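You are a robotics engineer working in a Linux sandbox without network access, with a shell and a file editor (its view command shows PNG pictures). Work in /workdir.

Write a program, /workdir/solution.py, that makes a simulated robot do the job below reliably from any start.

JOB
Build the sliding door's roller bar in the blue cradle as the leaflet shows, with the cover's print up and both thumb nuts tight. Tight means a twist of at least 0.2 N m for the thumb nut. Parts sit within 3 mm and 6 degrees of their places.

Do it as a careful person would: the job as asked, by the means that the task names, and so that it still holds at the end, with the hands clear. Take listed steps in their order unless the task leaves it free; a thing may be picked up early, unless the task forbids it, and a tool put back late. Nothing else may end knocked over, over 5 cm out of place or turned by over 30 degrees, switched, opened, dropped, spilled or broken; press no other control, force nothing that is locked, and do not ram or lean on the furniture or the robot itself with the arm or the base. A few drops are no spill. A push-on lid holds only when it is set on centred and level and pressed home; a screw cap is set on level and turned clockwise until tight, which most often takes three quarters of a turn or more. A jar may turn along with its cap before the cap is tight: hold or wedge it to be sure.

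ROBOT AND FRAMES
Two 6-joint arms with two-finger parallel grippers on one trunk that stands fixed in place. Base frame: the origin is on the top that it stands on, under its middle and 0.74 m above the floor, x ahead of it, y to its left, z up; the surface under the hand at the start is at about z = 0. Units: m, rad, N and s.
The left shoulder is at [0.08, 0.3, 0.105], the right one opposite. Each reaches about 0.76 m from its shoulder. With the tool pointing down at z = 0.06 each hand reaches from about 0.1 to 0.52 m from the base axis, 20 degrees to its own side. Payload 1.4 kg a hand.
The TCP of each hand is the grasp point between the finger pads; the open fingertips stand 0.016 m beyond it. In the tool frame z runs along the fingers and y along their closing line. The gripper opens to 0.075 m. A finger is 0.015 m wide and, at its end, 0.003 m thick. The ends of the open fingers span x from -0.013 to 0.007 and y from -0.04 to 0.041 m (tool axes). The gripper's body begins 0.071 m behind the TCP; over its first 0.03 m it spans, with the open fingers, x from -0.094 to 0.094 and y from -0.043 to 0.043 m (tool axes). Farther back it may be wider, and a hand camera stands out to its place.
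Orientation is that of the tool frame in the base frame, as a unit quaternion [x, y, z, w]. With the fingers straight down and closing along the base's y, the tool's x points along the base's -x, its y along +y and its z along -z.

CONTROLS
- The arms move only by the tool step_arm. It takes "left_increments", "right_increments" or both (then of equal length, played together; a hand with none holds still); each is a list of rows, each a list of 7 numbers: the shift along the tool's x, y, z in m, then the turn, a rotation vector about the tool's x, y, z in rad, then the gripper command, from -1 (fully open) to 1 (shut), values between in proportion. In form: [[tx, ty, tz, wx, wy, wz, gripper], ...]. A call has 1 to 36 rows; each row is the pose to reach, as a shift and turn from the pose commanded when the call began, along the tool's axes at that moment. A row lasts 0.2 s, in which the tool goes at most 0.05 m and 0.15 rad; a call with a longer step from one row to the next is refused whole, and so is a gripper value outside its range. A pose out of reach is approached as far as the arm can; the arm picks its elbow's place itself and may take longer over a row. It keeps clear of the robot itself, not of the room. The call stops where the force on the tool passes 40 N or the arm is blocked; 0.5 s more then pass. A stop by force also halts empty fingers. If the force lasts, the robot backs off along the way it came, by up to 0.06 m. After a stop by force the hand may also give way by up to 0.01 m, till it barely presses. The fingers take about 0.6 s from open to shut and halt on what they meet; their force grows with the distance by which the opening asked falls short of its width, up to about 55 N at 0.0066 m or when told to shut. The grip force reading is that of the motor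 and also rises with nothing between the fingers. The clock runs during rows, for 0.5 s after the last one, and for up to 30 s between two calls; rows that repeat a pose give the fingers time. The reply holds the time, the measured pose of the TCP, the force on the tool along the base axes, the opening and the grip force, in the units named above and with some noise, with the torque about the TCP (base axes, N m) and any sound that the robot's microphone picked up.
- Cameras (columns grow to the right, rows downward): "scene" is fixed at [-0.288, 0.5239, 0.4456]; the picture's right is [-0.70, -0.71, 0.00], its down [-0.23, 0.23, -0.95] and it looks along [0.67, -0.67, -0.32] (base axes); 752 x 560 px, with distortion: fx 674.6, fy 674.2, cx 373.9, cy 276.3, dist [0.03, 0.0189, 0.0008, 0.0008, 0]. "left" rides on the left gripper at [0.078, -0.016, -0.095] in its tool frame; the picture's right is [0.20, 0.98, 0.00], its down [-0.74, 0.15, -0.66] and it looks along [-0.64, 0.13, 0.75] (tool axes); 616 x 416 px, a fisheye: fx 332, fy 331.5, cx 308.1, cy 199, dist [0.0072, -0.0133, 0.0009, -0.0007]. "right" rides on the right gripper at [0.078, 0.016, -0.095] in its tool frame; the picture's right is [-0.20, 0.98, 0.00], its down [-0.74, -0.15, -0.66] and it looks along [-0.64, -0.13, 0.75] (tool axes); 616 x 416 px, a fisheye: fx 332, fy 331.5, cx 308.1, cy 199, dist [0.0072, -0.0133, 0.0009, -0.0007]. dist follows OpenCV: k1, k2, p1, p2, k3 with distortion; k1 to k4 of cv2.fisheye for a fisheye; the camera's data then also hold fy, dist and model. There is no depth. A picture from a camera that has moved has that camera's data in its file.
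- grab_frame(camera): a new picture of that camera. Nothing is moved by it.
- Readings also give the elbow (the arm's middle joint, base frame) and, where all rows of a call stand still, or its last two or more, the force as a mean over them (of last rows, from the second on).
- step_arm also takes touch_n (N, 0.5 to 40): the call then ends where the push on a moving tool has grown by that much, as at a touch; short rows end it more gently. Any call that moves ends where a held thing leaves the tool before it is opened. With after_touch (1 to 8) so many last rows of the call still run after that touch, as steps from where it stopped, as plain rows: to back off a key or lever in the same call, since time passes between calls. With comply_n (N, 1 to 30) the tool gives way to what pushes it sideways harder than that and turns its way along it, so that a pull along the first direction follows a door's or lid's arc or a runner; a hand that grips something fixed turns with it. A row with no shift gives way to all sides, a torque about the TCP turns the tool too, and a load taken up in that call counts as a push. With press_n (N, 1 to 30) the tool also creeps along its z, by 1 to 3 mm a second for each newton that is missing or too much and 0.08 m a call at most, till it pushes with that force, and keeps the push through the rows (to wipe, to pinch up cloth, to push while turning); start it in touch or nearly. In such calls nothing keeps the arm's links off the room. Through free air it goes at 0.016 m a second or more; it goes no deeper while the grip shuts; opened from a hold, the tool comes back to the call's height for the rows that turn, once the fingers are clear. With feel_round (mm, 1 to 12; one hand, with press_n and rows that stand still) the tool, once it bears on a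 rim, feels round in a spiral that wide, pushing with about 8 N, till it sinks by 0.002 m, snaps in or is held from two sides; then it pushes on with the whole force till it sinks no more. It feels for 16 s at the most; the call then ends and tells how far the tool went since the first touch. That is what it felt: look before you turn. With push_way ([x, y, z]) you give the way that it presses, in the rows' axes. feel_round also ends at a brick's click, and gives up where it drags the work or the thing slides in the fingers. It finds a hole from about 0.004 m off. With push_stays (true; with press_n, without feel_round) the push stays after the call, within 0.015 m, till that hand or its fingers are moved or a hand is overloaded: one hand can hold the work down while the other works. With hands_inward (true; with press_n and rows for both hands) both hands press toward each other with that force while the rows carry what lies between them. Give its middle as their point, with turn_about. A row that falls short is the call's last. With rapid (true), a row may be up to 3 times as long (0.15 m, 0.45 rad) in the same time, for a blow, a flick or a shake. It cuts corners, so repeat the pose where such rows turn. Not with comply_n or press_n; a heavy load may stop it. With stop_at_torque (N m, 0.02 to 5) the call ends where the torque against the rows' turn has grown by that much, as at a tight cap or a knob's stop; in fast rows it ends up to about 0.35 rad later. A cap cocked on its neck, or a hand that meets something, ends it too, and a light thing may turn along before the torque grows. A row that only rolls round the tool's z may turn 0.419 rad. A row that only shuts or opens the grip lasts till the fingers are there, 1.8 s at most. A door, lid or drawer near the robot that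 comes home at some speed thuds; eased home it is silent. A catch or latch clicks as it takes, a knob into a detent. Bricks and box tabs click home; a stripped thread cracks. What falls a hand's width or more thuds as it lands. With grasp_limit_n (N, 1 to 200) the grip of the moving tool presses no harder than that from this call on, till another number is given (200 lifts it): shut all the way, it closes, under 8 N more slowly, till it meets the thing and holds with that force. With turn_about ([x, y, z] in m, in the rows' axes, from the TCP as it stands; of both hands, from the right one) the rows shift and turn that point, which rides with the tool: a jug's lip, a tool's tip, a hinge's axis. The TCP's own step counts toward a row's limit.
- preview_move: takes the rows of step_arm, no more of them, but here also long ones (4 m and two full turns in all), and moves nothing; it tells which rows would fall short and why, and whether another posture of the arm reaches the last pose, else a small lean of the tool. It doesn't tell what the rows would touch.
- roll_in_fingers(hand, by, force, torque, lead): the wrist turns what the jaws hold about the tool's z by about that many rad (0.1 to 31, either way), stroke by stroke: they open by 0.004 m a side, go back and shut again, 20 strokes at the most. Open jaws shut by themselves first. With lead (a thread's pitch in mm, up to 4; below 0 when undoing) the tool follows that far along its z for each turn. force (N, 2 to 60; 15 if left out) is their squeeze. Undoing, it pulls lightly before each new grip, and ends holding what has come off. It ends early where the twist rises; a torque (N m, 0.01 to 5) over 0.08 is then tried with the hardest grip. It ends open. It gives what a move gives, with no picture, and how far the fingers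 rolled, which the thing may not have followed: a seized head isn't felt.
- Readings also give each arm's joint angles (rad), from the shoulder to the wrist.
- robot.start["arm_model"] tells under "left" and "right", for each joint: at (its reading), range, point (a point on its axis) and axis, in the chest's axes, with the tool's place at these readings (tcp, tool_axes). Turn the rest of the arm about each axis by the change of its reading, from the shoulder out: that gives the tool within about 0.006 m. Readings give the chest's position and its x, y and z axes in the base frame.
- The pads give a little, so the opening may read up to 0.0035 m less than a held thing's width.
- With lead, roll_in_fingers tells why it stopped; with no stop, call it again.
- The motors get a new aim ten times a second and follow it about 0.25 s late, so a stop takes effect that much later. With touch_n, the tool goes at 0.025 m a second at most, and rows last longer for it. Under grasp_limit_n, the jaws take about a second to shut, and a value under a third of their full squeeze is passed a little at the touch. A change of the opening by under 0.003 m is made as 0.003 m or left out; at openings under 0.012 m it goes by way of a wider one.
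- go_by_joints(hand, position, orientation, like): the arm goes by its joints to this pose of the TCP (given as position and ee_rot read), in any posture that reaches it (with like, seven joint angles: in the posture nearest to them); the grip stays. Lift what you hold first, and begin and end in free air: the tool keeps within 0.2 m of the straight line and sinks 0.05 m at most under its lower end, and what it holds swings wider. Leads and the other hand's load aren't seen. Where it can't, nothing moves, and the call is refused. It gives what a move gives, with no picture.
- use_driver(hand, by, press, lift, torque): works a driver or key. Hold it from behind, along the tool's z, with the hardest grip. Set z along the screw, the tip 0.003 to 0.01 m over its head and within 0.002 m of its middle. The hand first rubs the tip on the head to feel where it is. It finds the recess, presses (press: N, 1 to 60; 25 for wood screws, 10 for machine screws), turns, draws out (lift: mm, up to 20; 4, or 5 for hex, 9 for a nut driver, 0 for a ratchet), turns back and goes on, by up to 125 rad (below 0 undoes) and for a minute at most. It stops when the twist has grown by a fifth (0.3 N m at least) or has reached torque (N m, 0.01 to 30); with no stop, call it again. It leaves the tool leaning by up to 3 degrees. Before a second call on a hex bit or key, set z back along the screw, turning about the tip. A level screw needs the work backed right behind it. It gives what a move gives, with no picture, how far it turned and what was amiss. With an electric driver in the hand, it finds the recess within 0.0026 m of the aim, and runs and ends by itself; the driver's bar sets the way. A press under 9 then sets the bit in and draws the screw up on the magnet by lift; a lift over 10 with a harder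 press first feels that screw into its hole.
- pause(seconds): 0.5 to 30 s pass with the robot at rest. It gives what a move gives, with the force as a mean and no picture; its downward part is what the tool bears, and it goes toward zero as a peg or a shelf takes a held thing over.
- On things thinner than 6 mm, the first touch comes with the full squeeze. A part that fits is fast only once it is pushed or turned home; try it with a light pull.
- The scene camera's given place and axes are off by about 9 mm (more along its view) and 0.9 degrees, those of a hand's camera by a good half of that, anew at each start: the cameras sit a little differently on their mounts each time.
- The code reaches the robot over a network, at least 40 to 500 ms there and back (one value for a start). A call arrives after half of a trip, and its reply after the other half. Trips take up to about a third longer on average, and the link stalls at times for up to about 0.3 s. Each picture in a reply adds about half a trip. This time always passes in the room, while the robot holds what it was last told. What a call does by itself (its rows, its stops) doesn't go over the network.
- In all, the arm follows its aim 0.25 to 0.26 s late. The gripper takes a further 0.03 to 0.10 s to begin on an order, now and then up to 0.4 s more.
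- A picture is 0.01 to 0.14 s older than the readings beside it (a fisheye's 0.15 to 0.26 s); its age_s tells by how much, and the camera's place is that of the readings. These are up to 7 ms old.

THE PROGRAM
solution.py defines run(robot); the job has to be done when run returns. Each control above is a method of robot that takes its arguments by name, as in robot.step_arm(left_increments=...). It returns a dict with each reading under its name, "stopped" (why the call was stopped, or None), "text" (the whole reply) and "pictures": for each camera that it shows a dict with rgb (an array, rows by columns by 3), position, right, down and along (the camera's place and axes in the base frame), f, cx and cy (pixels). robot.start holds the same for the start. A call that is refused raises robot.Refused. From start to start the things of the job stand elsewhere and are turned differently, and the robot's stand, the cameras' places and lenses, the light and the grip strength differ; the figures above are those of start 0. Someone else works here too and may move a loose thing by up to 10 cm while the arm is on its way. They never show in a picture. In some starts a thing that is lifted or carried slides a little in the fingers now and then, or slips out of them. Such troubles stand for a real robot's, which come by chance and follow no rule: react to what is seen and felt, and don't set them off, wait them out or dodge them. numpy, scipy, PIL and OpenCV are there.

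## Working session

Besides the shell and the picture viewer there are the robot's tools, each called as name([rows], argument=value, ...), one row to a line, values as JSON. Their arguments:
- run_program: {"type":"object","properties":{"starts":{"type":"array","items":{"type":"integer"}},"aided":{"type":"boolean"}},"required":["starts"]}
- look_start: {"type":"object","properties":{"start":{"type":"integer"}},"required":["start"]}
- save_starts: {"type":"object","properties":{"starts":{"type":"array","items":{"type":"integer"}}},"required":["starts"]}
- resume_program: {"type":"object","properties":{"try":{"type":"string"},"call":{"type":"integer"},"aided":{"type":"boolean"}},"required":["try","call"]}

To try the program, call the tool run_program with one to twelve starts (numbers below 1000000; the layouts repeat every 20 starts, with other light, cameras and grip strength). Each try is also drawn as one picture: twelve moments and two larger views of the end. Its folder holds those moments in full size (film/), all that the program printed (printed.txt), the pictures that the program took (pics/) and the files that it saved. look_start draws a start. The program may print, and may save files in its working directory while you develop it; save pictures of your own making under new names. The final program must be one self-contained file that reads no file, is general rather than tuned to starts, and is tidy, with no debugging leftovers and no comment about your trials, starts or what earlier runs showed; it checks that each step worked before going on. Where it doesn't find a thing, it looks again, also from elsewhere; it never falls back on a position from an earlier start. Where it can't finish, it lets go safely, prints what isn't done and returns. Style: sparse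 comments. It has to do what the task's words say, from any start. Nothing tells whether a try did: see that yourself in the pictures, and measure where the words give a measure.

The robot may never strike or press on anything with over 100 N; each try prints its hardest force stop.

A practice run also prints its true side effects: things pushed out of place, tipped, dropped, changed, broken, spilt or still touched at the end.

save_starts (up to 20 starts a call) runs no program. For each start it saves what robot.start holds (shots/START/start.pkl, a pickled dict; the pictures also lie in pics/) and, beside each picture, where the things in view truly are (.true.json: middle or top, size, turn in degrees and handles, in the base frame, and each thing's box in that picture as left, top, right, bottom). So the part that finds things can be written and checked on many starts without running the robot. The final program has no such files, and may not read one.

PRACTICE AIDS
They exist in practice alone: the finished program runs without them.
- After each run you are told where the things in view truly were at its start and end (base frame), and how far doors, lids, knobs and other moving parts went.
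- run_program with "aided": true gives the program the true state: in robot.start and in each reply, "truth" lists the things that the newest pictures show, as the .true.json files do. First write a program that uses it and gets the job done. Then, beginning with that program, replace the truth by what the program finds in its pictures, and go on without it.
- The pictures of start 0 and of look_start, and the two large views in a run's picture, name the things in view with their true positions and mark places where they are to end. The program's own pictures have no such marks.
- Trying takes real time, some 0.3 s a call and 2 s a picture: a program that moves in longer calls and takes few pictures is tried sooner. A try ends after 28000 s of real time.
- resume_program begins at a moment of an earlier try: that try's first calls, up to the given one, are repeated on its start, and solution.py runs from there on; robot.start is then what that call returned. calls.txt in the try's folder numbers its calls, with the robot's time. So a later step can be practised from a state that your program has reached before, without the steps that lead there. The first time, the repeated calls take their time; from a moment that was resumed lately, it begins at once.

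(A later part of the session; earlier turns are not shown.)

```bash
cd /workdir && cat src/g_scene.py src/h_room.py
```

```text
CELL = 5 * MM
CELLS = grid(np.arange(-0.3, 1.0, CELL), np.arange(-0.9, 0.9, CELL), [0.0]).reshape(260, 360, 3)
LOOSE = np.array([0.05, 0.05, 0.1 * MM, 0.002, 0.002, 0.3])
TRACE = [8, 5, 3, 2, 1.5]
TUMBLES = Rotation.random(250, 0).as_matrix()


def cell_of(points):
    index = np.clip((points[..., :2] - CELLS[0, 0, :2]) / CELL + 0.5, 0, np.array(CELLS.shape[:2]) - 1).astype(int)
    return index[..., 0], index[..., 1]


def spread_out(cells, by):
    size = 2 * round(by / CELL) + 1
    return cv2.dilate(cells.astype(np.float32), cv2.getStructuringElement(cv2.MORPH_ELLIPSE, (size, size)))


@functools.cache
def probes(shape):
    """Points just within a shape's outline, and points beyond it."""
    if shape.radius < 0.1:
        rim = shape.points[shape.sharp & (shape.solid >= 0)]
        rim = rim[::1 + len(rim) // 80]
        outward, gaps = unit(rim - shape.middle), ([-0.8], [2, 5])
    else:
        rim = np.vstack([grid(np.linspace(-1, 1, 18), (-1, 1), [1]), grid((-1, 1), np.linspace(-0.8, 0.8, 6), [1])])
        outward, gaps = np.where(np.arange(len(rim))[:, None] < 36, Y, X) * rim, ([-2, -5, -12], [3, 6, 14])
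        rim = rim * np.r_[shape.size[:2] / 2, shape.solids[0][:, 2].max() - 2 * MM]
    return [np.vstack([rim + outward * gap * MM for gap in side]) for side in gaps]


def colour_score(shape, poses, views):
    """How well the thing's colour fills its outline at each pose, and ends there."""
    score = 100 * np.minimum(apply(poses, np.vstack(shape.solids[:3]))[..., 2].min(1) + 2 * MM, 0)
    for view in views:
        within, beyond = (view.colour_at(apply(view.sees(poses), points)) for points in probes(shape))
        score += ((within == shape.colour).mean(1) - (within == TABLE).mean(1)
                  - (beyond == shape.colour).mean(1)) / len(views)
    return score


def fit_colour(shape, pose, views, spread):
    """The best pose by colour near this one, and its score."""
    random, mean, cov = np.random.default_rng(0), np.zeros(6), np.diag(np.square(spread))
    for _ in range(12):
        steps = random.multivariate_normal(mean, cov, 150)
        score = colour_score(shape, pose @ frame(steps[:, :3], Rotation.from_rotvec(steps[:, 3:]).as_matrix()), views)
        best = steps[np.argsort(-score)[:20]]
        cov = 0.6 * (best - mean).T @ (best - mean) / 20 + 0.3 * cov
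        mean = best.mean(0)
    return pose @ nudge(mean), score.max()


class Scene(Estimate):
    """Finds things in pictures, and keeps a map of what the ground looked like."""

    def __init__(self, arms):
        super().__init__(arms)
        self.views, self.lens = [], {}
        self.votes = np.zeros(CELLS.shape[:2] + (HIDDEN,), np.float32)
        self.trodden = np.any([norm(CELLS - at) < 0.16 for at in (0, *[arm.chain.foot for arm in arms])], 0)

    def identify(self, view, blob):
        best = 0.0, None, None
        for kind in KINDS_OF[blob.colour]:
            shape = SHAPES[kind]
            for yaw in np.arange(0, 360 / shape.turns, 12) * DEG if shape.turns else [0]:
                pose = flat(*view.ground(blob.middle, shape.middle[2]) - spin(Z, yaw) @ shape.middle, yaw)
                fit = blob.overlap(view.outline(shape, view.sees(pose)))
                if fit > best[0]:
                    best = fit, kind, pose
        return best

    def register(self, view):
        self.travelled(view.arm, view.q)
        pairs = self.pair(view, view.blobs)
        self.centre_on(view, pairs)
        for thing, _ in pairs:
            thing.sightings += 1
        return pairs

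    def discover(self, view, pairs):
        """Adds the things that are new, or that this picture shows to be other than was thought."""
        known = {blob: thing for thing, blob in pairs}
        for blob in view.blobs:
            fit, kind, pose = self.identify(view, blob) if blob.bare > 0.4 else (0, None, None)
            if fit < 0.78 - 1.5 / blob.area ** 0.5 or view.range(pose) > 0.65:
                continue
            taken_for = known.get(blob)
            if taken_for and fit < 0.07 + blob.overlap(view.outline(taken_for.shape, view.sees(taken_for.pose))):
                continue
            alike = [t for t in self.all(*KINDS_OF[blob.colour]) if t.holder in (None, view.arm)]
            rivals = [t for t, pixel in zip(alike, self.spots(view, alike)[0])
                      if norm(pixel - blob.middle) < 0.9 * blob.area ** 0.5]
            covered = [(t.shape, view.sees(t.pose)) for t in self.all(*LONG) if not t.holder]
            if self.in_sight(view, SHAPES[kind], view.sees(pose), SHAPES[kind].face, covered).mean() < 0.7:
                continue
            if not any(t.fitted or t.holder or t.nearest < 0.7 * view.range(pose) for t in rivals):
                for rival in rivals:
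                    self.forget(rival)
                thing = self.add(Thing(kind, pose), LOOSE * [1, 1, 1, 1, 1, SHAPES[kind].sided])
                thing.nearest = view.range(pose)
                self.centre_on(view, [(thing, blob)])

    def doubt(self, view, thing):
        """How many pixels a thing may lie off its expected place in the picture."""
        (pose, chain), = self.sights(view, [thing])
        local = view.slope(pose, thing.shape.face[:8])[1].reshape(-1, 6) @ chain
        return np.sqrt(((local @ self.cov) * local).sum(1).mean())

    def refine(self, view):
        near = [t for t in self.things if t.holder is view.arm or not t.holder
                and view.range(t.pose) < 0.33 + 2 * t.shape.radius and self.doubt(view, t) < 12
                and (view.colour_at(apply(view.sees(t.pose), t.shape.face)) != HIDDEN).any()]
        found = self.trace(view, near, TRACE)
        for thing in [t for t, share in found.items() if share > 0.75 and not t.holder]:
            thing.nearest = min(thing.nearest, view.range(thing.pose))
        return found

    def lose(self, thing):
        """Forgets a thing that isn't where it was, and marks the ground around as worth another look."""
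        self.votes[norm(CELLS - thing.pose[:3, 3] * [1, 1, 0]) < 0.11 + thing.shape.radius] *= 0.1
        self.views = self.views if thing.kind in SMALL else []
        self.forget(thing)

    def drop_vanished(self, view):
        blockers = self.blockers(view)
        for thing in [t for t in self.things if not (t.holder or t.fitted) and view.range(t.pose) < 0.5]:
            pose = view.sees(thing.pose)
            colours = view.colour_at(apply(pose, thing.shape.face))
            colours = colours[self.in_sight(view, thing.shape, pose, thing.shape.face, blockers) & (colours != HIDDEN)]
            small = min(thing.shape.size[:2]) * view.focal[0] / view.range(thing.pose) < 3 * self.doubt(view, thing)
            if len(colours) > 0.4 * len(thing.shape.face) and (colours == TABLE).mean() > 0.6 and not small:
                self.lose(thing)

    def absorb(self, view):
        self.discover(view, self.register(view))
        found = self.refine(view)
        self.drop_vanished(view)
        self.vote(view)
        return found

    def settle_in(self, views):
        """Takes in the first pictures, beginning with those that overlap most."""
        for arm in self.arms:
            own = [view for view in views if view.arm is arm]
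            self.fit_mount(own)
            tones = np.vstack([view.ground_tones() for view in own])
            arm.table = np.median(tones, 0)
            for spread in (2, 1, 1):
                arm.table = np.median(tones[(abs(tones - arm.table) < np.array([0.4, 0.05, 0.07]) * spread).all(1)], 0)
            for view in own:
                view.classify()
            self.lens[arm] = own[0]
        waiting = list(views)
        while waiting:
            view = max(waiting, key=lambda v: (len(self.pair(v, v.blobs)), sum(b.bare > 0.5 for b in v.blobs)))
            waiting.remove(view)
            self.discover(view, self.register(view))
        for view in views:
            self.absorb(view)

    def vote(self, view):
        """Notes each cell's colour on the map, leaving out the things that are known."""
        seen = apply(inv(view.pose), CELLS)
        shown = np.where(norm(seen) < 0.7, view.without(self.blockers(view)).colour_at(seen), HIDDEN)
        where = np.nonzero(shown != HIDDEN)
        self.votes[where] *= 0.85
        self.votes[(*where, shown[where])] += 1
        self.views = self.views[-23:] + [copy.copy(view)]

    def footprint(self, things, margin):
        cells = np.zeros(CELLS.shape[:2])
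        for thing in things:
            cells[cell_of(apply(thing.pose, thing.shape.top))] = 1
        return spread_out(cells, margin) > 0

    def terrain(self):
        """Heights of what isn't known: wide patches of no table are taken as tall, narrow ones as low clutter."""
        table, total = self.votes[..., TABLE], self.votes.sum(2)
        self.trodden |= self.footprint([t for t in self.all(*LONG) if not t.holder], 0.025)
        depth = cv2.distanceTransform((~self.trodden & (table <= 0.4 * total)).astype(np.uint8), cv2.DIST_L2, 3) * CELL
        return 4 * np.maximum(depth - 0.02, 0), np.float32(0.016) * (total > 2 * table + 0.5)

    def fence(self):
        """Lines around the table, as far as it was seen. Beyond them there may be a wall."""
        table = self.trodden | (self.votes[..., TABLE] > 0.6 * self.votes.sum(2))
        table = cv2.morphologyEx(table.astype(np.uint8), cv2.MORPH_OPEN, np.ones((9, 9)))
        outline = max(cv2.findContours(table, cv2.RETR_EXTERNAL, cv2.CHAIN_APPROX_SIMPLE)[0], key=cv2.contourArea)
        column, row = cv2.approxPolyDP(cv2.convexHull(outline), 1.5, True)[:, 0].T
        return ConvexHull(CELLS[row, column, :2]).equations

    def strips(self, shape):
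        """Places on the map where a strip of this size and colour may lie, the likeliest first."""
        share = self.votes[..., shape.colour] / (self.votes.sum(2) + 0.2)
        cells = grid(*[np.arange(-40, 41) * CELL] * 2, [0.0]).reshape(81, 81, 3)
        yaws, scores, (length, width) = np.arange(0, 180, 5) * DEG, [], shape.size[:2]
        for yaw in yaws:
            x, y, _ = np.moveaxis(cells @ spin(Z, yaw), 2, 0)
            zones = [(abs(x) < length / 2) & (abs(y - off) < width / 3) for off in (0, width + 0.005, -width - 0.005)]
            inside, one, two = (cv2.filter2D(share, -1, zone / zone.sum()) for zone in zones)
            scores.append(inside - np.maximum(one, two))
        score, turn = np.max(scores, 0), np.argmax(scores, 0)
        peaks = np.argwhere((score == spread_out(score, 0.06)) & (score > 0.3))
        return [flat(*CELLS[i, j], yaws[turn[i, j]]) for i, j in sorted(peaks, key=lambda p: -score[tuple(p)])[:5]]

    def detail(self, shape, pose, views):
        """How well the pins or holes show where this pose has them."""
        hits = []
        for view in views:
            seen = view.sees(pose)
            index = self.visible_edges(view, shape, seen, view.gripper())[0]
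            index = index[(shape.solid[index] < 0) | (shape.points[index, 2] > 10 * MM)]
            if len(index):
                miss, _, contrast = self.match(view, view.rgb.astype(np.float32), shape, seen, index, 1.5)[:3]
                hits += list(np.clip(contrast / 8, 0, 1) * (abs(miss) < 1.2))
        return np.sum(hits) / (len(hits) + 30)

    def outlines(self, shape, spread):
        for pose in self.strips(shape):
            if any(t.shape.colour == shape.colour and norm((t.pose - pose)[:2, 3]) < 0.04 for t in self.all(*LONG)):
                continue
            pose = shifted(pose, Z * spread[2])
            shown = [(v.colour_at(apply(v.sees(pose), shape.face)) == shape.colour).mean() / v.range(pose)
                     for v in self.views]
            views = [self.views[k] for k in np.argsort(shown)[::-1][:6] if shown[k] > 0.3 * max(shown)]
            if len(views) > 1:
                pose, score = fit_colour(shape, pose, views, spread)
                if score > 0.3:
                    yield [pose, pose @ flat(0, 0, 0, np.pi)], views

    def adopt(self, kind, pose, spread, views):
        """Adds a long thing if its edges show in the pictures."""
        thing, shares = self.add(Thing(kind, pose), spread), [0]
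        for view in views[:4]:
            self.register(view)
            shares.append(self.refine(view).get(thing, 0))
        if max(shares) < 0.5:
            self.forget(thing)
        else:
            thing.fitted = kind == "cradle"
            self.votes[self.footprint([thing], 0.03), thing.shape.colour] = 0

    def find_long(self):
        if not self.all("cradle"):
            label = grid(np.arange(-45, 46, 5), (-35, -32, -29), [8]) * MM
            for poses, views in self.outlines(SHAPES["cradle"], [0.012, 0.006, 0, 0, 0, 0.03]):
                blue = [np.mean([v.colour_at(apply(v.sees(pose), label)) == BLUE for v in views])
                        - 0.2 * np.sign(pose[:3, 1] @ pose[:3, 3]) for pose in poses]
                self.adopt("cradle", poses[np.argmin(blue)], [0.005, 0.005, 0.1 * MM, 0.001, 0.0005, 0.02], views)
                break
        if len(self.all("plate", "cover")) < 2:
            for poses, views in self.outlines(SHAPES["cover"], [0.02, 0.008, 0.01, 0.25, 0.04, 0.04]):
                holes = [self.detail(SHAPES["cover"], pose, views) for pose in poses]
                pose = poses[np.argmax(holes)]
                kind = "plate" if self.detail(SHAPES["plate"], pose, views) > 0.64 * max(holes) else "cover"
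                if max(holes) > 1.6 * min(holes) + 0.04 and not self.all(kind):
                    self.adopt(kind, pose, [0.005, 0.004, 0.004, 0.08, 0.02, 0.02], views)

    def stray_poses(self, shape):
        """For each patch of a shape's colour in the last picture that nothing accounts for: its likeliest poses."""
        views = [view.without(part for part in self.blockers(view) if part[0].colour == shape.colour)
                 for view in self.views[:-6:-1]]
        tall = self.terrain()[0]
        for contour in views[0].patches(shape.colour) if views else ():
            places = views[0].ground(contour.mean((0, 1)), np.arange(7, 72, 4) * MM)
            distance = norm(places[0] - views[0].pose[:3, 3])
            size = cv2.contourArea(contour) / (views[0].focal[0] * shape.radius / distance) ** 2
            if distance > 0.45 or not 0.4 < size < 6 or tall[cell_of(places)].min() > 0:
                continue
            shown = [view for view in views if (view.colour_at(apply(inv(view.pose), places)) == shape.colour).any()]
            poses = (frame(places[:, None], TUMBLES) @ frame(-shape.middle)).reshape(-1, 4, 4)
            if len(shown) > 1:
                starts = poses[np.argsort(-colour_score(shape, poses, shown[:3]))[:8]]
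                fits = [fit_colour(shape, pose, shown[:3], [2 * MM] * 3 + [0.2] * 3) for pose in starts]
                yield sorted(fits, key=lambda fit: -fit[1])


# ---------------------------------------------------------------- keeping clear

FINE = 2 * MM
FLOOR = tuple(round(n * CELL / FINE) for n in CELLS.shape[:2])


def lattice(x, y, z, step):
    return grid(*[np.linspace(a, b, round((b - a) / step) + 1) for a, b in (x, y, z)]) * MM


FINGER = FINGERS[1].points[(FINGERS[1].points[:, 2] > -0.025) | (np.arange(len(FINGERS[1].points)) % 3 == 0)]
BODY = np.vstack([lattice((-75, -5), (-45, 45), (-90, -71), 15), lattice((-70, -6), (-32, 32), (-270, -110), 32)])
BULK = np.vstack([BODY, lattice((-94, -94), (-40, 40), (-200, -80), 20), lattice((0, 104), (-31, 31), (-107, -107), 15),
                  lattice((88, 88), (-31, 31), (-123, -91), 15)])
SLEEVE = ring(45, -35, sides=8)
TRUNK = np.maximum(0.12 * (norm(CELLS) < 0.05),
                   (0.17 - 2.8 * CELLS[..., 0]) * (abs(CELLS - (-0.1, 0, 0)) < (0.125, 0.028, 1)).all(2))


def finger_points(opening):
    half = FINGER + Y * np.asarray(opening)[..., None, None] / 2
    return np.concatenate([half, half * [1, -1, 1]], -2)


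def fine_cell(points):
    index = np.clip((points[..., :2] - CELLS[0, 0, :2] + CELL / 2) / FINE, 0, np.array(FLOOR) - 1).astype(int)
    return index[..., 0], index[..., 1]


def widened(heights, by):
    size = 2 * round(by / FINE) + 1
    return cv2.dilate(heights, cv2.getStructuringElement(cv2.MORPH_ELLIPSE, (size, size)))


class Room:
    """Height maps of what one arm has to keep clear of, with three margins."""

    def __init__(self, scene, arm, without=(), parked=False):
        self.arm = arm
        other, = set(scene.arms) - {arm}
        q = other.park if parked else other.q
        links = other.chain.joints(q)[1]
        hard, clutter = scene.terrain()
        for points, margin in (apply(other.hand_at(q), BULK), 0.035), (np.linspace(links[:-1], links[1:], 12), 0.06):
            taken = np.zeros(CELLS.shape[:2])
            taken[cell_of(points)] = 0.6
            hard = np.maximum(hard, spread_out(taken, margin))
        for foot in arm.chain.foot, other.chain.foot:
            for heights, half in (hard, (0.032, 0.102)), (clutter, (0.042, 0.107)):
                np.maximum(heights, 0.085 * (abs(CELLS - foot)[..., :2] < half).all(2), heights)
        hard, self.fence = np.maximum(hard, TRUNK).astype(np.float32), scene.fence()
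        hard, clutter = (cv2.resize(heights, FLOOR[::-1]) for heights in (hard, clutter))
        for thing in scene.things:
            if thing not in without and not thing.holder:
                points = apply(thing.pose, thing.shape.top)
                np.maximum.at(hard, fine_cell(points), points[:, 2].astype(np.float32))
        self.tight = widened(hard, 2 * MM)
        self.easy = widened(np.maximum(hard, clutter), 4 * MM)
        self.wide = widened(self.easy, 8 * MM)

    @staticmethod
    def over(heights, points):
        return (points[..., 2] - heights[fine_cell(points)]).min(-1)

    def gap(self, heights, poses, points):
        return self.over(heights, apply(poses, points))

    def bulk(self, q):
        """Points about the hand, the wrist and the forearm, for each posture."""
        links = self.arm.chain.joints(q)[1]
        sleeve = np.concatenate([links[:, 2:5], links[:, 2:4].mean(1)[:, None]], 1)[:, :, None] + SLEEVE
        return np.concatenate([apply(self.arm.hand_at(q), BULK), sleeve.reshape(len(q), -1, 3)], 1)

    def inside(self, points):
        """How far the points keep within the table's edges."""
        return -(points[..., :2] @ self.fence[:, :2].T + self.fence[:, 2]).max((-1, -2))

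    def airy(self, q):
        """Which postures are well clear of everything."""
        points = np.concatenate([self.bulk(q), apply(self.arm.hand_at(q), finger_points(OPEN)[::7])], 1)
        return (self.over(self.wide, points) > 0.02) & (self.inside(points) > 0.02) & (self.elbow_room(q, OPEN) > 0)

    def slack(self, hand, width):
        """How much wider than a thing the fingers may open at this pose, up to 35 mm."""
        slacks = np.arange(5, 36) * MM
        own = self.elbow_room(self.arm.posture(hand)[None], width + slacks)
        blocked = np.minimum(self.gap(self.tight, hand, finger_points(width + slacks)), own) < 0
        return slacks[~np.maximum.accumulate(blocked)].max(initial=5 * MM)

    def opening(self, hand, width):
        """The opening that keeps about as far from a thing as from its neighbours."""
        return width + np.clip(0.6 * self.slack(hand, width), 5 * MM, 13 * MM)

    def gape(self, hand, width):
        """The opening that gives the best view of a thing."""
        return width + max(self.slack(hand, width) - 5 * MM, 5 * MM)

    def elbow_room(self, q, opening):
        """How much nearer the hand may come to its own upper arm."""
        _, links, tools = self.arm.chain.joints(q)
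        upper, least = links[:, 2:3] - links[:, 1:2], np.inf
        for points, radius in ((BODY[::2], 0.068), (apply(self.arm.camera, [-0.016 * Z]), 0.06),
                               (finger_points(opening)[..., ::7, :], 0.05)):
            points = apply(tools, points) - links[:, 1:2]
            share = np.clip((points * upper).sum(-1) / (upper * upper).sum(-1), 0, 1)
            least = np.minimum(least, norm(points - share[..., None] * upper).min(-1) - radius)
        return least

    def headroom(self, q, opening):
        """Room for the arm and its load: above the wide map, above the tight one, and within the table's edges."""
        arm, points = self.arm, finger_points(opening)[::2]
        if arm.held:
            outline = np.vstack([arm.held.shape.points, arm.held.shape.face * [1, 1, 0]])
            points = np.vstack([points, apply(arm.held.pose, outline - 0.08 * norm(outline)[:, None] * Z)])
        points = np.concatenate([self.bulk(q), apply(arm.hand_at(q), points)], 1)
        own = 0.015 + 3 * self.elbow_room(q, opening)
        rooms = self.over(self.wide, points), self.over(self.tight, points), self.inside(points[:, ::3])
        return np.minimum(rooms, own)

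    def rate(self, poses, grips, widths, lift):
        """For each grip: the least cost of holding a thing so at one of these poses, and that tool pose."""
        arm, hands = self.arm, poses[:, None] @ grips
        outward = 0.01 * unit((poses[0, :3, 3] - arm.chain.foot) * [1, 1, 0])
        q = arm.posture(np.array([shifted(hands, by) for by in (0, Z * (lift + 0.014), outward)]))
        margin = arm.chain.margin(q).min(0)
        costs, at = np.full(margin.shape, np.inf), np.nonzero(margin > 0.04)
        if len(at[0]):
            low, high, fingers = q[0][at], q[1][at], apply(hands[at], finger_points(widths[at[1]]))
            bulk = self.bulk(low)
            body = np.minimum(self.over(self.easy, bulk) - 3 * MM, self.over(self.wide, self.bulk(high)) - 0.014)
            tight, easy = (np.minimum(self.over(heights, fingers), body) for heights in (self.tight, self.easy))
            own = np.minimum(*[self.elbow_room(postures, widths[at[1]]) for postures in (low, high)])
            costs[at] = (np.where(np.minimum(tight, own) > 0, 0, np.inf) + 3 * np.clip(-easy / (4 * MM), 0, 1)
                         + 4 * np.clip(1 - own / 0.02, 0, 1) + 4 * np.clip(1 - self.inside(bulk[:, ::3]) / 0.02, 0, 1)
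                         + 0.1 / margin[at] + 0.2 * low[:, 5] ** 2 + 0.15 * norm(low - arm.q) ** 0.5)
        return costs.min(0), hands[costs.argmin(0), range(len(grips))]

    def lifted(self, q, by):
        chain = self.arm.chain
        tool = chain.tool(q)
        up = chain.solve(shifted(tool, Z * by))
        if np.isnan(up).any():
            up = q - np.eye(6)[1] * by / norm(tool[:3, 3] - chain.foot)
        return np.clip(up, *(chain.limits + [0.04, -0.04]).T)

    def detours(self, start, goal):
        """Ways from one posture to another: ever higher, then drawn in, then at random."""
        chain, random = self.arm.chain, np.random.default_rng(0)
        heights = chain.tool(np.array([start, goal]))[:, 2, 3]
        tucked = chain.solve(frame(chain.foot + (0.17, 0, 0.13), DOWN))
        plain = [(pull, height, 0) for pull in (0, 0.4, 0.7, 1) for height in np.arange(0, 0.15, 0.015)]
        wild = np.c_[random.uniform(0, (1, 0.12), (400, 2)), np.linspace(0.3, 1, 400)]
        for pull, height, stray in [*plain, *wild]:
            ends = [self.lifted(q, max(heights.min() + height - z, 0)) for q, z in zip((start, goal), heights)]
            inner = np.array([q + pull * (tucked - q) * [0, 1, 1, 1, 1, 0] for q in ends])
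            inner += stray * random.normal(0, (0.35, 0.15, 0.2, 0.2, 0, 0.8), (2, 6))
            yield np.array([start, ends[0], *np.clip(inner, *(chain.limits + [0.04, -0.04]).T), ends[1], goal])

    def route(self, goal, opening):
        """Postures that lead to the goal; None if there is no way."""
        start, chain = self.arm.q, self.arm.chain
        (first, last), tight, inside = self.headroom(np.array([start, goal]), opening) - 2 * MM
        for corners in self.detours(start, goal) if tight[1] > -0.015 else ():
            way = along(chain, corners, 0.008)
            gone = progress(chain, way)
            wide = np.min([[first], [last]] + 0.5 * np.maximum([gone - 0.02, gone[-1] - gone - 0.02], 0), 0)
            least = np.array(np.broadcast_arrays(np.minimum(wide, 0.012), min(*tight, 0), min(*inside - 0.01, 0.01)))
            if all((self.headroom(way[::step], opening) >= least[:, ::step]).all() for step in (8, 1)):
                return corners


def progress(chain, postures):
    """Way covered at each posture, in metres, with turns counted in."""
    tools = chain.tool(postures)
    steps = np.maximum(norm(np.diff(tools[:, :3, 3], axis=0)), 0.25 * norm(np.diff(postures, axis=0)))
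    return np.r_[0, np.cumsum(steps + 1e-9)]


def along(chain, corners, step, ease=0.0):
    """Postures spaced along the way through the corners, closer at its ends if eased."""
    dense = np.vstack([np.linspace(corners[:-1], corners[1:], 8, axis=1).reshape(-1, 6)])
    way = progress(chain, dense)
    share = np.linspace(0, 1, int(way[-1] / step * (1 + ease / 2)) + 2 + int(3 * ease))
    share += ease * (share ** 2 * (3 - 2 * share) - share)
    return np.array([np.interp(share * way[-1], way, joint) for joint in dense.T]).T


# ---------------------------------------------------------------- grips

PITCHES = np.array([-44, -37, -29, -20, -10, 0, 10, 18, 25, 31, 36, 41, 45, 49]) * DEG
# Where a kind is held: x, y, turn of the closing line, width, height of the fingertips, cost.
HOLDS = {
    "bush": [(0, 0, 0, 14, 5.8, 0)],
    "wheel": [(0, 0, 0, 36, 1.8, 0)],
    "spacer": [(0, 0, 0, 14, 4, 0)],
    "nut": [(0, 0, 0, 26, 4.5, 0)],
    "buffer": [(0, 0, 0, 38, 4, 0), (0, 0, 90, 22, 4, 0)],
    "guide": [(0, 0, 90, 32, 4, 0), (0, -9, 0, 44, 3, 2)],
    "plate": [(0, 0, 0, 4, 6, 0), (0, 0, 90, 16, 6, 4)],
    "cover": [(x, 0, 0, 46, z, abs(x) / 12 + (z > 0)) for x in (0, -20, 20, -40, 40, -60, 60) for z in (-3, 0.9)],
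}


class Grips:
    """All tool poses in which a kind may be held, in the thing's frame."""

    def __init__(self, kind):
        shape, rows = SHAPES[kind], []
        for x, y, turn, width, tips, cost in HOLDS[kind]:
            for yaw, pitch in grid((turn * DEG, (turn + 180) * DEG)[:1 + (shape.turns == 1)], PITCHES):
                axes = spin(Z, yaw) @ spin(Y, -pitch) @ DOWN
                place = np.array([x, y, 0]) * MM - axes @ PAD
                place[2] = tips * MM - (FINGER @ axes[2]).min()
                body = apply(frame(place, axes), BULK)
                above = (abs(body - shape.middle)[:, :2] < shape.size[:2] / 2).all(1)
                if (body[above, 2] > shape.size[2] - 5 * MM).all():
                    rows.append((frame(place, axes), width * MM, pitch, cost))
        self.poses, self.widths, self.pitches, self.costs = map(np.array, zip(*rows))


def rake_pose(pitch, roll):
    """The tool with its shut fingertips just behind and below an edge at the origin, to pull along -x."""
    axes, depth = spin(Y, -pitch) @ DOWN @ spin(Z, roll), 4.5 * MM
    tip = np.array([0.6, -2.9 * np.sign(axes[2, 1]), 16]) * MM
    return frame((3 * MM + depth * np.tan(pitch + 8 * DEG), 0, -depth) - axes @ tip, axes)


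GRIPS = {kind: Grips(kind) for kind in HOLDS}
RAKES = np.array([rake_pose(*angles) for angles in grid((40, 46, 52, 58, 63), (-90, 90)) * DEG])
```

```bash
cd /workdir && cat src/c_shapes.py src/i_move.py
```

```text
# ---------------------------------------------------------------- shapes (sizes in mm)

TABLE, BRASS, ORANGE, RED, BLACK, GREY, BLUE, OTHER, HIDDEN = range(9)


def box(x, y, z):
    return grid(x, y, z) * MM


def ring(radius, z, at=(0, 0), sides=24):
    angle = np.arange(sides) * 2 * np.pi / sides
    radius *= (1 + 1 / np.cos(np.pi / sides)) / 2
    return np.c_[at[0] + radius * np.cos(angle), at[1] + radius * np.sin(angle), np.full(sides, z)] * MM


def drum(radius, low, high):
    return np.vstack([ring(radius, low), ring(radius, high)])


def pin(radius, top, at):
    return np.vstack([ring(r, z, at, 12) for r, z in ((radius, 4), (radius, top - 1.2), (radius - 1, top))])


def block(x, y, z, corner):
    return np.vstack([box((corner - x, x - corner), (-y, y), z), box((-x, x), (corner - y, y - corner), z)])


def oblong(x, y, z):
    return box(x, y, [z])[[0, 1, 3, 2]]


class Shape:
    """Convex solids and flat marks, with points strung along the edges and spread over the top.

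    It looks the same at so many turns about its z axis; 0 if it is round.
    """

    def __init__(self, colour, solids, marks=(), step=3, turns=1):
        self.colour, self.turns, self.sided = colour, turns, turns > 0
        self.spins = flat(0, 0, 0, np.arange(0, 360, 360 / (turns or 24)) * DEG)
        edges, planes = [], []
        for k, corners in enumerate(solids):
            hull = ConvexHull(corners)
            faces = hull.equations
            planes.append(faces[np.unique(faces.round(5) + 0.0, axis=0, return_index=True)[1]])
            for i, m in grid(range(len(faces)), range(3)):
                one, two = faces[i, :3], faces[hull.neighbors[i, m], :3]
                if hull.neighbors[i, m] > i and one @ two < 0.99999:
                    edges.append((*corners[np.delete(hull.simplices[i], m)], one, two, one @ two < 0.8, k))
        for mark in marks:
            edges += [(a, b, Z, Z, True, -1) for a, b in zip(mark, np.roll(mark, 1, 0))]
        rows = []
        for a, b, *rest in edges:
            count = max(1, round(norm(b - a) / (step * MM)))
            rows += [(a + (b - a) * (i + 0.5) / count, unit(b - a), *rest) for i in range(count)]
        self.points, self.along, self.one, self.two, self.sharp, self.solid = map(np.array, zip(*rows))
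        self.solids, self.planes = solids, np.vstack(planes)
        self.cuts = np.cumsum([0] + [len(p) for p in planes[:-1]])
        low, high = np.vstack(solids).min(0), np.vstack(solids).max(0)
        self.middle, self.size = (low + high) / 2, high - low
        self.radius = norm(self.size) / 2
        top = grid(*[np.arange(a + MM / 2, b, 1.5 * MM) for a, b in zip(low[:2], high[:2])], [-0.1])
        top[:, 2] = 10 - 10.1 * self.entry(10 * Z, top)
        self.top = top[np.isfinite(top[:, 2])]
        face = self.top[np.random.default_rng(0).permutation(len(self.top))[:160]]
        for mark in marks:
            outline = (mark[:, :2] / MM).astype(np.float32)
            face = face[[cv2.pointPolygonTest(outline, tuple(p[:2] / MM), True) < -0.5 for p in face]]
        self.face = face

    def entry(self, eye, points, grow=0.0):
        """Share of the way from the eye to each point at which a solid is entered; inf for a miss."""
        gap = grow - self.planes[:, :3] @ eye - self.planes[:, 3]
        rate = (points - eye) @ self.planes[:, :3].T + 1e-15
        way = gap / rate
        into = np.maximum.reduceat(np.where(rate < 0, way, 0), self.cuts, 1)
        out = np.minimum.reduceat(np.where(rate < 0, np.inf, way), self.cuts, 1)
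        return np.where(into < out, into, np.inf).min(1)

    def edges(self, eye):
        """Edge points that the eye sees, and which of them lie on the outline."""
        sight = unit(eye - self.points)
        one, two = (sight * self.one).sum(1), (sight * self.two).sum(1)
        rim = (one > 0) != (two > 0)
        index = np.nonzero(rim | (self.sharp & (one > 0.15) & (two > 0.15)))[0]
        entry = self.entry(eye, self.points[index], -0.15 * MM)
        return index[entry >= 1], (rim[index] & np.isinf(entry))[entry >= 1]


AXLES = [(x, -10) for x in (-105, -45, 45, 105)]
STUDS = [(-75, 12), (75, 12)]
TONGUES = [(-142, 0), (142, 0)]
SADDLE = 24
PAD = np.array([0.5, 0, 10]) * MM
FINGER_CUTS = [(16, -5.1, 6.3, 2.9), (2.7, -16.9, 7.2, 4.7), (-9.3, -25, 6.8, 6.8), (-23.3, -35, 7.4, 11.5),
               (-39.3, -46.7, 7.3, 18.4), (-55.3, -67.5, 6.3, 25.5)]


def cradle_solids():
    solids = [box((-170, 170), (-40, 40), (0, 8))]
    for s in (-1, 1):
        across, lengthwise = (s * 68, s * 82), (-12, 12)
        solids += [box(across, (-31, 31), (8, SADDLE)), box((s * 140.4, s * 163), lengthwise, (8, SADDLE))]
        solids.append(np.vstack([box((s * 155.6, s * 163), lengthwise, [SADDLE]),
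                                 box((s * 158, s * 163), lengthwise, [28])]))
        solids += [np.vstack([box(across, (u * 23.6, u * 31), [SADDLE]), box(across, (u * 26, u * 31), [28])])
                   for u in (-1, 1)]
    return solids


def finger(side):
    cuts = [box((a, b), (0.2 * side, thick * side), [z]) for z, a, b, thick in FINGER_CUTS]
    return Shape(BLACK, [np.vstack(pair) for pair in zip(cuts, cuts[1:])], step=2)


SHEET = box((-155, 155), (-23, 23), (0, 4))
SHAPES = {
    "cradle": Shape(BLUE, cradle_solids(), [oblong((-50, 50), (-38.6, -25.1), 8.2)], 6),
    "plate": Shape(GREY, [SHEET, box((-8, 8), (-2, 2), (4, 15))]
                   + [box((x - 2, x + 2), (-8, 8), (4, 15)) for x, _ in TONGUES]
                   + [pin(4, 25, at) for at in AXLES] + [pin(3, 36, at) for at in STUDS], step=5),
    "cover": Shape(GREY, [SHEET], [ring(4.4, 4, at, 12) for at in AXLES] + [ring(3.4, 4, at, 12) for at in STUDS], 5),
    "bush": Shape(BRASS, [drum(10.35, 0.2, 1.7), drum(7.05, 1.7, 15)], [ring(4.3, 15, sides=16)], turns=0),
    "wheel": Shape(ORANGE, [drum(18, 0.1, 2), drum(14, 2, 10), drum(18, 10, 11.9)], [ring(7.4, 11.9)], turns=0),
    "spacer": Shape(BLACK, [drum(6.85, 0.4, 15.6)], [ring(3.4, 15.6, sides=16)], turns=0),
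    "nut": Shape(BRASS, [drum(6, 0, 4), drum(13, 4, 14)], [ring(3.3, 14, sides=16)], turns=0),
    "buffer": Shape(GREY, [block(11, 19, (0, 15), 2.5)], [oblong((-2.4, 2.4), (-8.4, 8.4), 15)], turns=2),
    "guide": Shape(RED, [block(16, 13, (0, 15), 2), box((-11, 11), (-31, -13), (5.5, 9.5))],
                   [oblong((-8.4, 8.4), (-2.4, 2.4), 15)]),
}
LONG = ("cradle", "plate", "cover")
SMALL = [kind for kind in SHAPES if kind not in LONG]
FINGERS = {side: finger(side) for side in (-1, 1)}
PALM = Shape(BLACK, [box((-72, 8), (-64, 64), (-110, -54))], step=8)


# ---------------------------------------------------------------- moving and looking

BACK_OFF = np.array([0.010, 0.018, 0.018, 0.018, 0.012, 0.012])
# Where the hand stands to look about: distance from the arm's foot, height, outward lean and roll in degrees.
OUTLOOKS = [(0.16, 0.14, -3), (0.23, 0.19, 15), (0.24, 0.25, 35), (0.36, 0.21, 22), (0.45, 0.17, 28),
            (0.18, 0.13, -5, 100), (0.18, 0.13, -5, -100)]
FIRST_LOOKS = [(12, 0), (12, 1), (12, 2), (55, 2), (55, 1), (55, 0), (30, 1), (5, 0)]


class Mover:
    """Moves the arms by way of their joint angles, making up for friction, and takes pictures."""

    def __init__(self, robot):
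        self.robot = robot
        self.arms = [Arm(robot.start, side) for side in ("left", "right")]
        self.scene = Scene(self.arms)
        self.unsure, self.view, self.time = set(self.arms), None, robot.start["time"]

    def call(self, name, **arguments):
        reply = getattr(self.robot, name)(**arguments)
        self.time = reply["time"]
        for arm in self.arms:
            arm.read(reply)
        return reply

    def sync(self, arm):
        """Makes the commanded pose a known one again."""
        if arm in self.unsure:
            tool = arm.chain.tool(arm.q)
            arm.aim = arm.q
            with contextlib.suppress(self.robot.Refused):
                self.call("go_by_joints", hand=arm.side, position=tool[:3, 3].tolist(),
                          orientation=Rotation.from_matrix(tool[:3, :3]).as_quat().tolist(),
                          like=np.insert(arm.q, 2, 0).tolist())
                self.unsure.discard(arm)

    def send(self, arm, aims, **options):
        """Plays the commanded postures; gives the reason if it was stopped."""
        steps = [arm.aim]
        for aim in aims:
            move = offset(inv(arm.chain.tool(steps[-1])) @ arm.chain.tool(aim))
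            steps += list(np.linspace(steps[-1], aim, 2 + int(max(norm(move[:3]) / 0.046, norm(move[3:]) / 0.138)))[1:])
        for first in range(0, len(steps) - 1, 36):
            part = np.array(steps[first:first + 37])
            tools = arm.chain.tool(part)
            rows = [[*offset(pose).tolist(), arm.grip] for pose in inv(tools[0]) @ tools[1:]]
            reply = self.call("step_arm", **{arm.side + "_increments": rows}, **options)
            arm.aim = part[-1]
            if reply["stopped"] or "reach" in reply["text"]:
                self.unsure = set(self.arms)
                dense = along(arm.chain, part, MM)
                nearest = dense[norm(arm.chain.tool(dense)[:, :3, 3] - arm.chain.tool(arm.q)[:3, 3]).argmin()]
                arm.aim = nearest if "row's line" in reply["text"] else arm.q
                return reply["stopped"] or "out of reach"

    def follow(self, arm, postures, **options):
        """Leads each joint by what it lags, so that the readings pass through the postures."""
        aims = []
        for last, q in zip([arm.q, *postures], postures):
            arm.ways = np.where(abs(q - last) > 1e-4, q > last, arm.ways)
            aims.append(q + arm.lags[arm.ways, range(6)])
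        return self.send(arm, aims + [aims[-1]] * 2, **options)

    def set_fingers(self, arm, opening, squeeze=200):
        arm.grip = float(np.clip(1 - 2 * opening / OPEN, -1, 1))
        self.send(arm, [arm.aim] * 2, grasp_limit_n=squeeze)

    def preset(self, arm, opening):
        """Narrows the fingers at once, or has them widen during the next move."""
        if opening < arm.width - 3 * MM:
            self.sync(arm)
            self.set_fingers(arm, opening)
        arm.grip = float(max(1 - 2 * opening / OPEN, -1))

    def trace(self, arm, hands, **options):
        """Takes the tool through these poses; gives the reason if it was stopped."""
        self.sync(arm)
        ways = (np.gradient(arm.posture(hands), axis=0) > 0).astype(int)
        return self.follow(arm, arm.posture(hands, -arm.lags[ways, range(6)])[1:], **options)

    def relax(self, arm):
        """Takes the push off what the hand bears on."""
        self.sync(arm)
        self.send(arm, [arm.q + arm.lags.mean(0)] * 2)

    def way_to(self, arm, goal):
        self.sync(arm)
        corners = Room(self.scene, arm).route(goal, max(arm.width, OPEN * (1 - arm.grip) / 2))
        return None if corners is None else along(arm.chain, corners, 0.025 if arm.held else 0.032, 0.7)[1:]

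    def travel(self, arm, goal):
        way = self.way_to(arm, goal)
        return way is not None and not self.follow(arm, way)

    @staticmethod
    def descent(arm, hand, rise):
        """Postures of a last stretch from above, in which every joint keeps to one way."""
        back = arm.posture(shifted(hand, Z * rise)) - arm.posture(hand)
        ways = (back < 0.003).astype(int)
        ways[1:4] = back[1:4] < 0
        goal = arm.posture(hand, -arm.lags[ways, range(6)])
        extra = np.where(ways, -1, 1) * np.maximum(abs(back), BACK_OFF) - back
        share = np.array([1, 1, 0.85, 0.65, 0.47, 0.32, 0.2, 0.11, 0.04, 0])[:, None]
        return goal + share * back + share ** 2 * extra

    def arrive(self, arm, hand, rise=0.012, afar=False):
        """Comes down on a pose to within a millimetre or so, and learns the joints' lag."""
        self.sync(arm)
        last = self.descent(arm, hand, rise)
        if arm.chain.margin(last).min() < 0:
            return False
        way = self.way_to(arm, last[0]) if afar else along(arm.chain, np.array([arm.q, last[0]]), 0.012)[1:]
        if way is None or self.follow(arm, [*way, *last[1:]]):
            return False
        arm.lags[arm.ways, range(6)] += 0.8 * np.clip(last[-1] - arm.q, -0.01, 0.01)
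        arm.lags = np.clip(arm.lags, LAGS - 0.018, LAGS + 0.018)
        if abs(last[-1] - arm.q).max() > 0.02:
            self.unsure.add(arm)
        return True

    def rise(self, arm, by):
        """Straight up, out of a grip or a seat."""
        hands = shifted(arm.hand(), Z * np.linspace(0, by, 3 + int(by / 0.006))[:, None] ** 1.3 / by ** 0.3)
        postures = arm.posture(hands)
        postures += arm.q - postures[0]
        postures = postures[arm.chain.margin(postures) > 0]
        return len(postures) > 1 and not self.follow(arm, postures[1:])

    def picture(self, arm):
        return View(self.robot.grab_frame(camera=arm.side)["pictures"][arm.side], arm)

    def look(self, arm):
        self.view = self.picture(arm)
        self.view.classify()
        return self.scene.absorb(self.view)

    @staticmethod
    def outlook(arm, heading, reach, height, lean, roll=0):
        turned = frame(arm.chain.foot, spin(Z, heading * DEG * arm.inward))
        return arm.chain.solve(turned @ frame((reach, 0, height), spin(Y, -lean * DEG) @ DOWN @ spin(Z, roll * DEG)))

    def first_look(self):
        """Each arm draws in and looks over the middle of the table, which also shows up its errors."""
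        views = []
        for arm in self.arms:
            self.sync(arm)
            drawn_in = np.r_[arm.q[0], self.outlook(arm, 0, 0.2, 0.15, 5)[1:]]
            self.follow(arm, along(arm.chain, np.array([arm.q, drawn_in]), 0.03, 0.7)[1:])
        for arm in self.arms:
            for k, (heading, level) in enumerate(FIRST_LOOKS):
                goal = self.outlook(arm, heading, *OUTLOOKS[level])
                goal[4:] += np.array([0.1 * (level == 1), 0.5]) * (-1) ** k
                self.follow(arm, along(arm.chain, np.array([arm.q, goal]), 0.03, 0.7)[1:])
                views.append(self.picture(arm))
        self.scene.settle_in(views)
        self.scene.find_long()
        self.choose_parks()

    def make_way(self, arm):
        """Parks the other arm."""
        other, = set(self.arms) - {arm}
        if norm(other.park - other.q) > 0.1 and not self.travel(other, other.park) and other in self.unsure:
            other.headings = other.headings[1:] or other.headings
            self.choose_parks()

    def choose_parks(self):
        """Each arm parks drawn in, turned as far outward as there is room for."""
        for arm in self.arms:
            options = np.array([self.outlook(arm, heading, 0.16, 0.14, 0) for heading in arm.headings])
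            free = np.r_[Room(self.scene, arm).airy(options)[:-1], True].argmax()
            arm.park, arm.headings = options[free], arm.headings[free:]

    def search(self, done, wanted, most=30):
        """Looks about, where most of the wanted ground shows, until done() holds."""
        if done():
            return True
        wanted, options = wanted[::4, ::4].copy(), []
        for arm, heading, level in itertools.product(self.arms, range(-110, 111, 20), OUTLOOKS):
            q = self.outlook(arm, heading, *level)
            seen = apply(inv(arm.hand_at(q) @ arm.mount()), CELLS[::4, ::4])
            clear = cv2.erode(np.uint8(self.scene.lens[arm].colour_at(seen) != HIDDEN), np.ones((3, 3)))
            options.append((arm, q, clear * np.clip((0.65 - norm(seen)) / 0.3, 0, 1)))
        while not done() and most:
            rooms = {arm: Room(self.scene, arm, parked=True) for arm in self.arms}
            free = [(arm, q, clear) for arm, q, clear in options if rooms[arm].airy(q[None])[0]]
            best = max(free, key=lambda o: (o[2] * wanted).sum() / (3 + norm(o[1] - o[0].q)), default=None)
            if best is None or (best[2] * wanted).sum() < 0.5:
                break
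            arm, q, clear = best
            options = [option for option in options if option[1] is not q]
            arm.grip = arm.grip if arm.held else -1.0
            if not Room(self.scene, arm).airy(q[None])[0] or abs(arm.hand_at(q)[1, 3]) < 0.15:
                self.make_way(arm)
            if self.travel(arm, q):
                self.look(arm)
                self.scene.find_long()
                wanted *= 1 - 0.8 * clear
                most -= 1
        return done()
```

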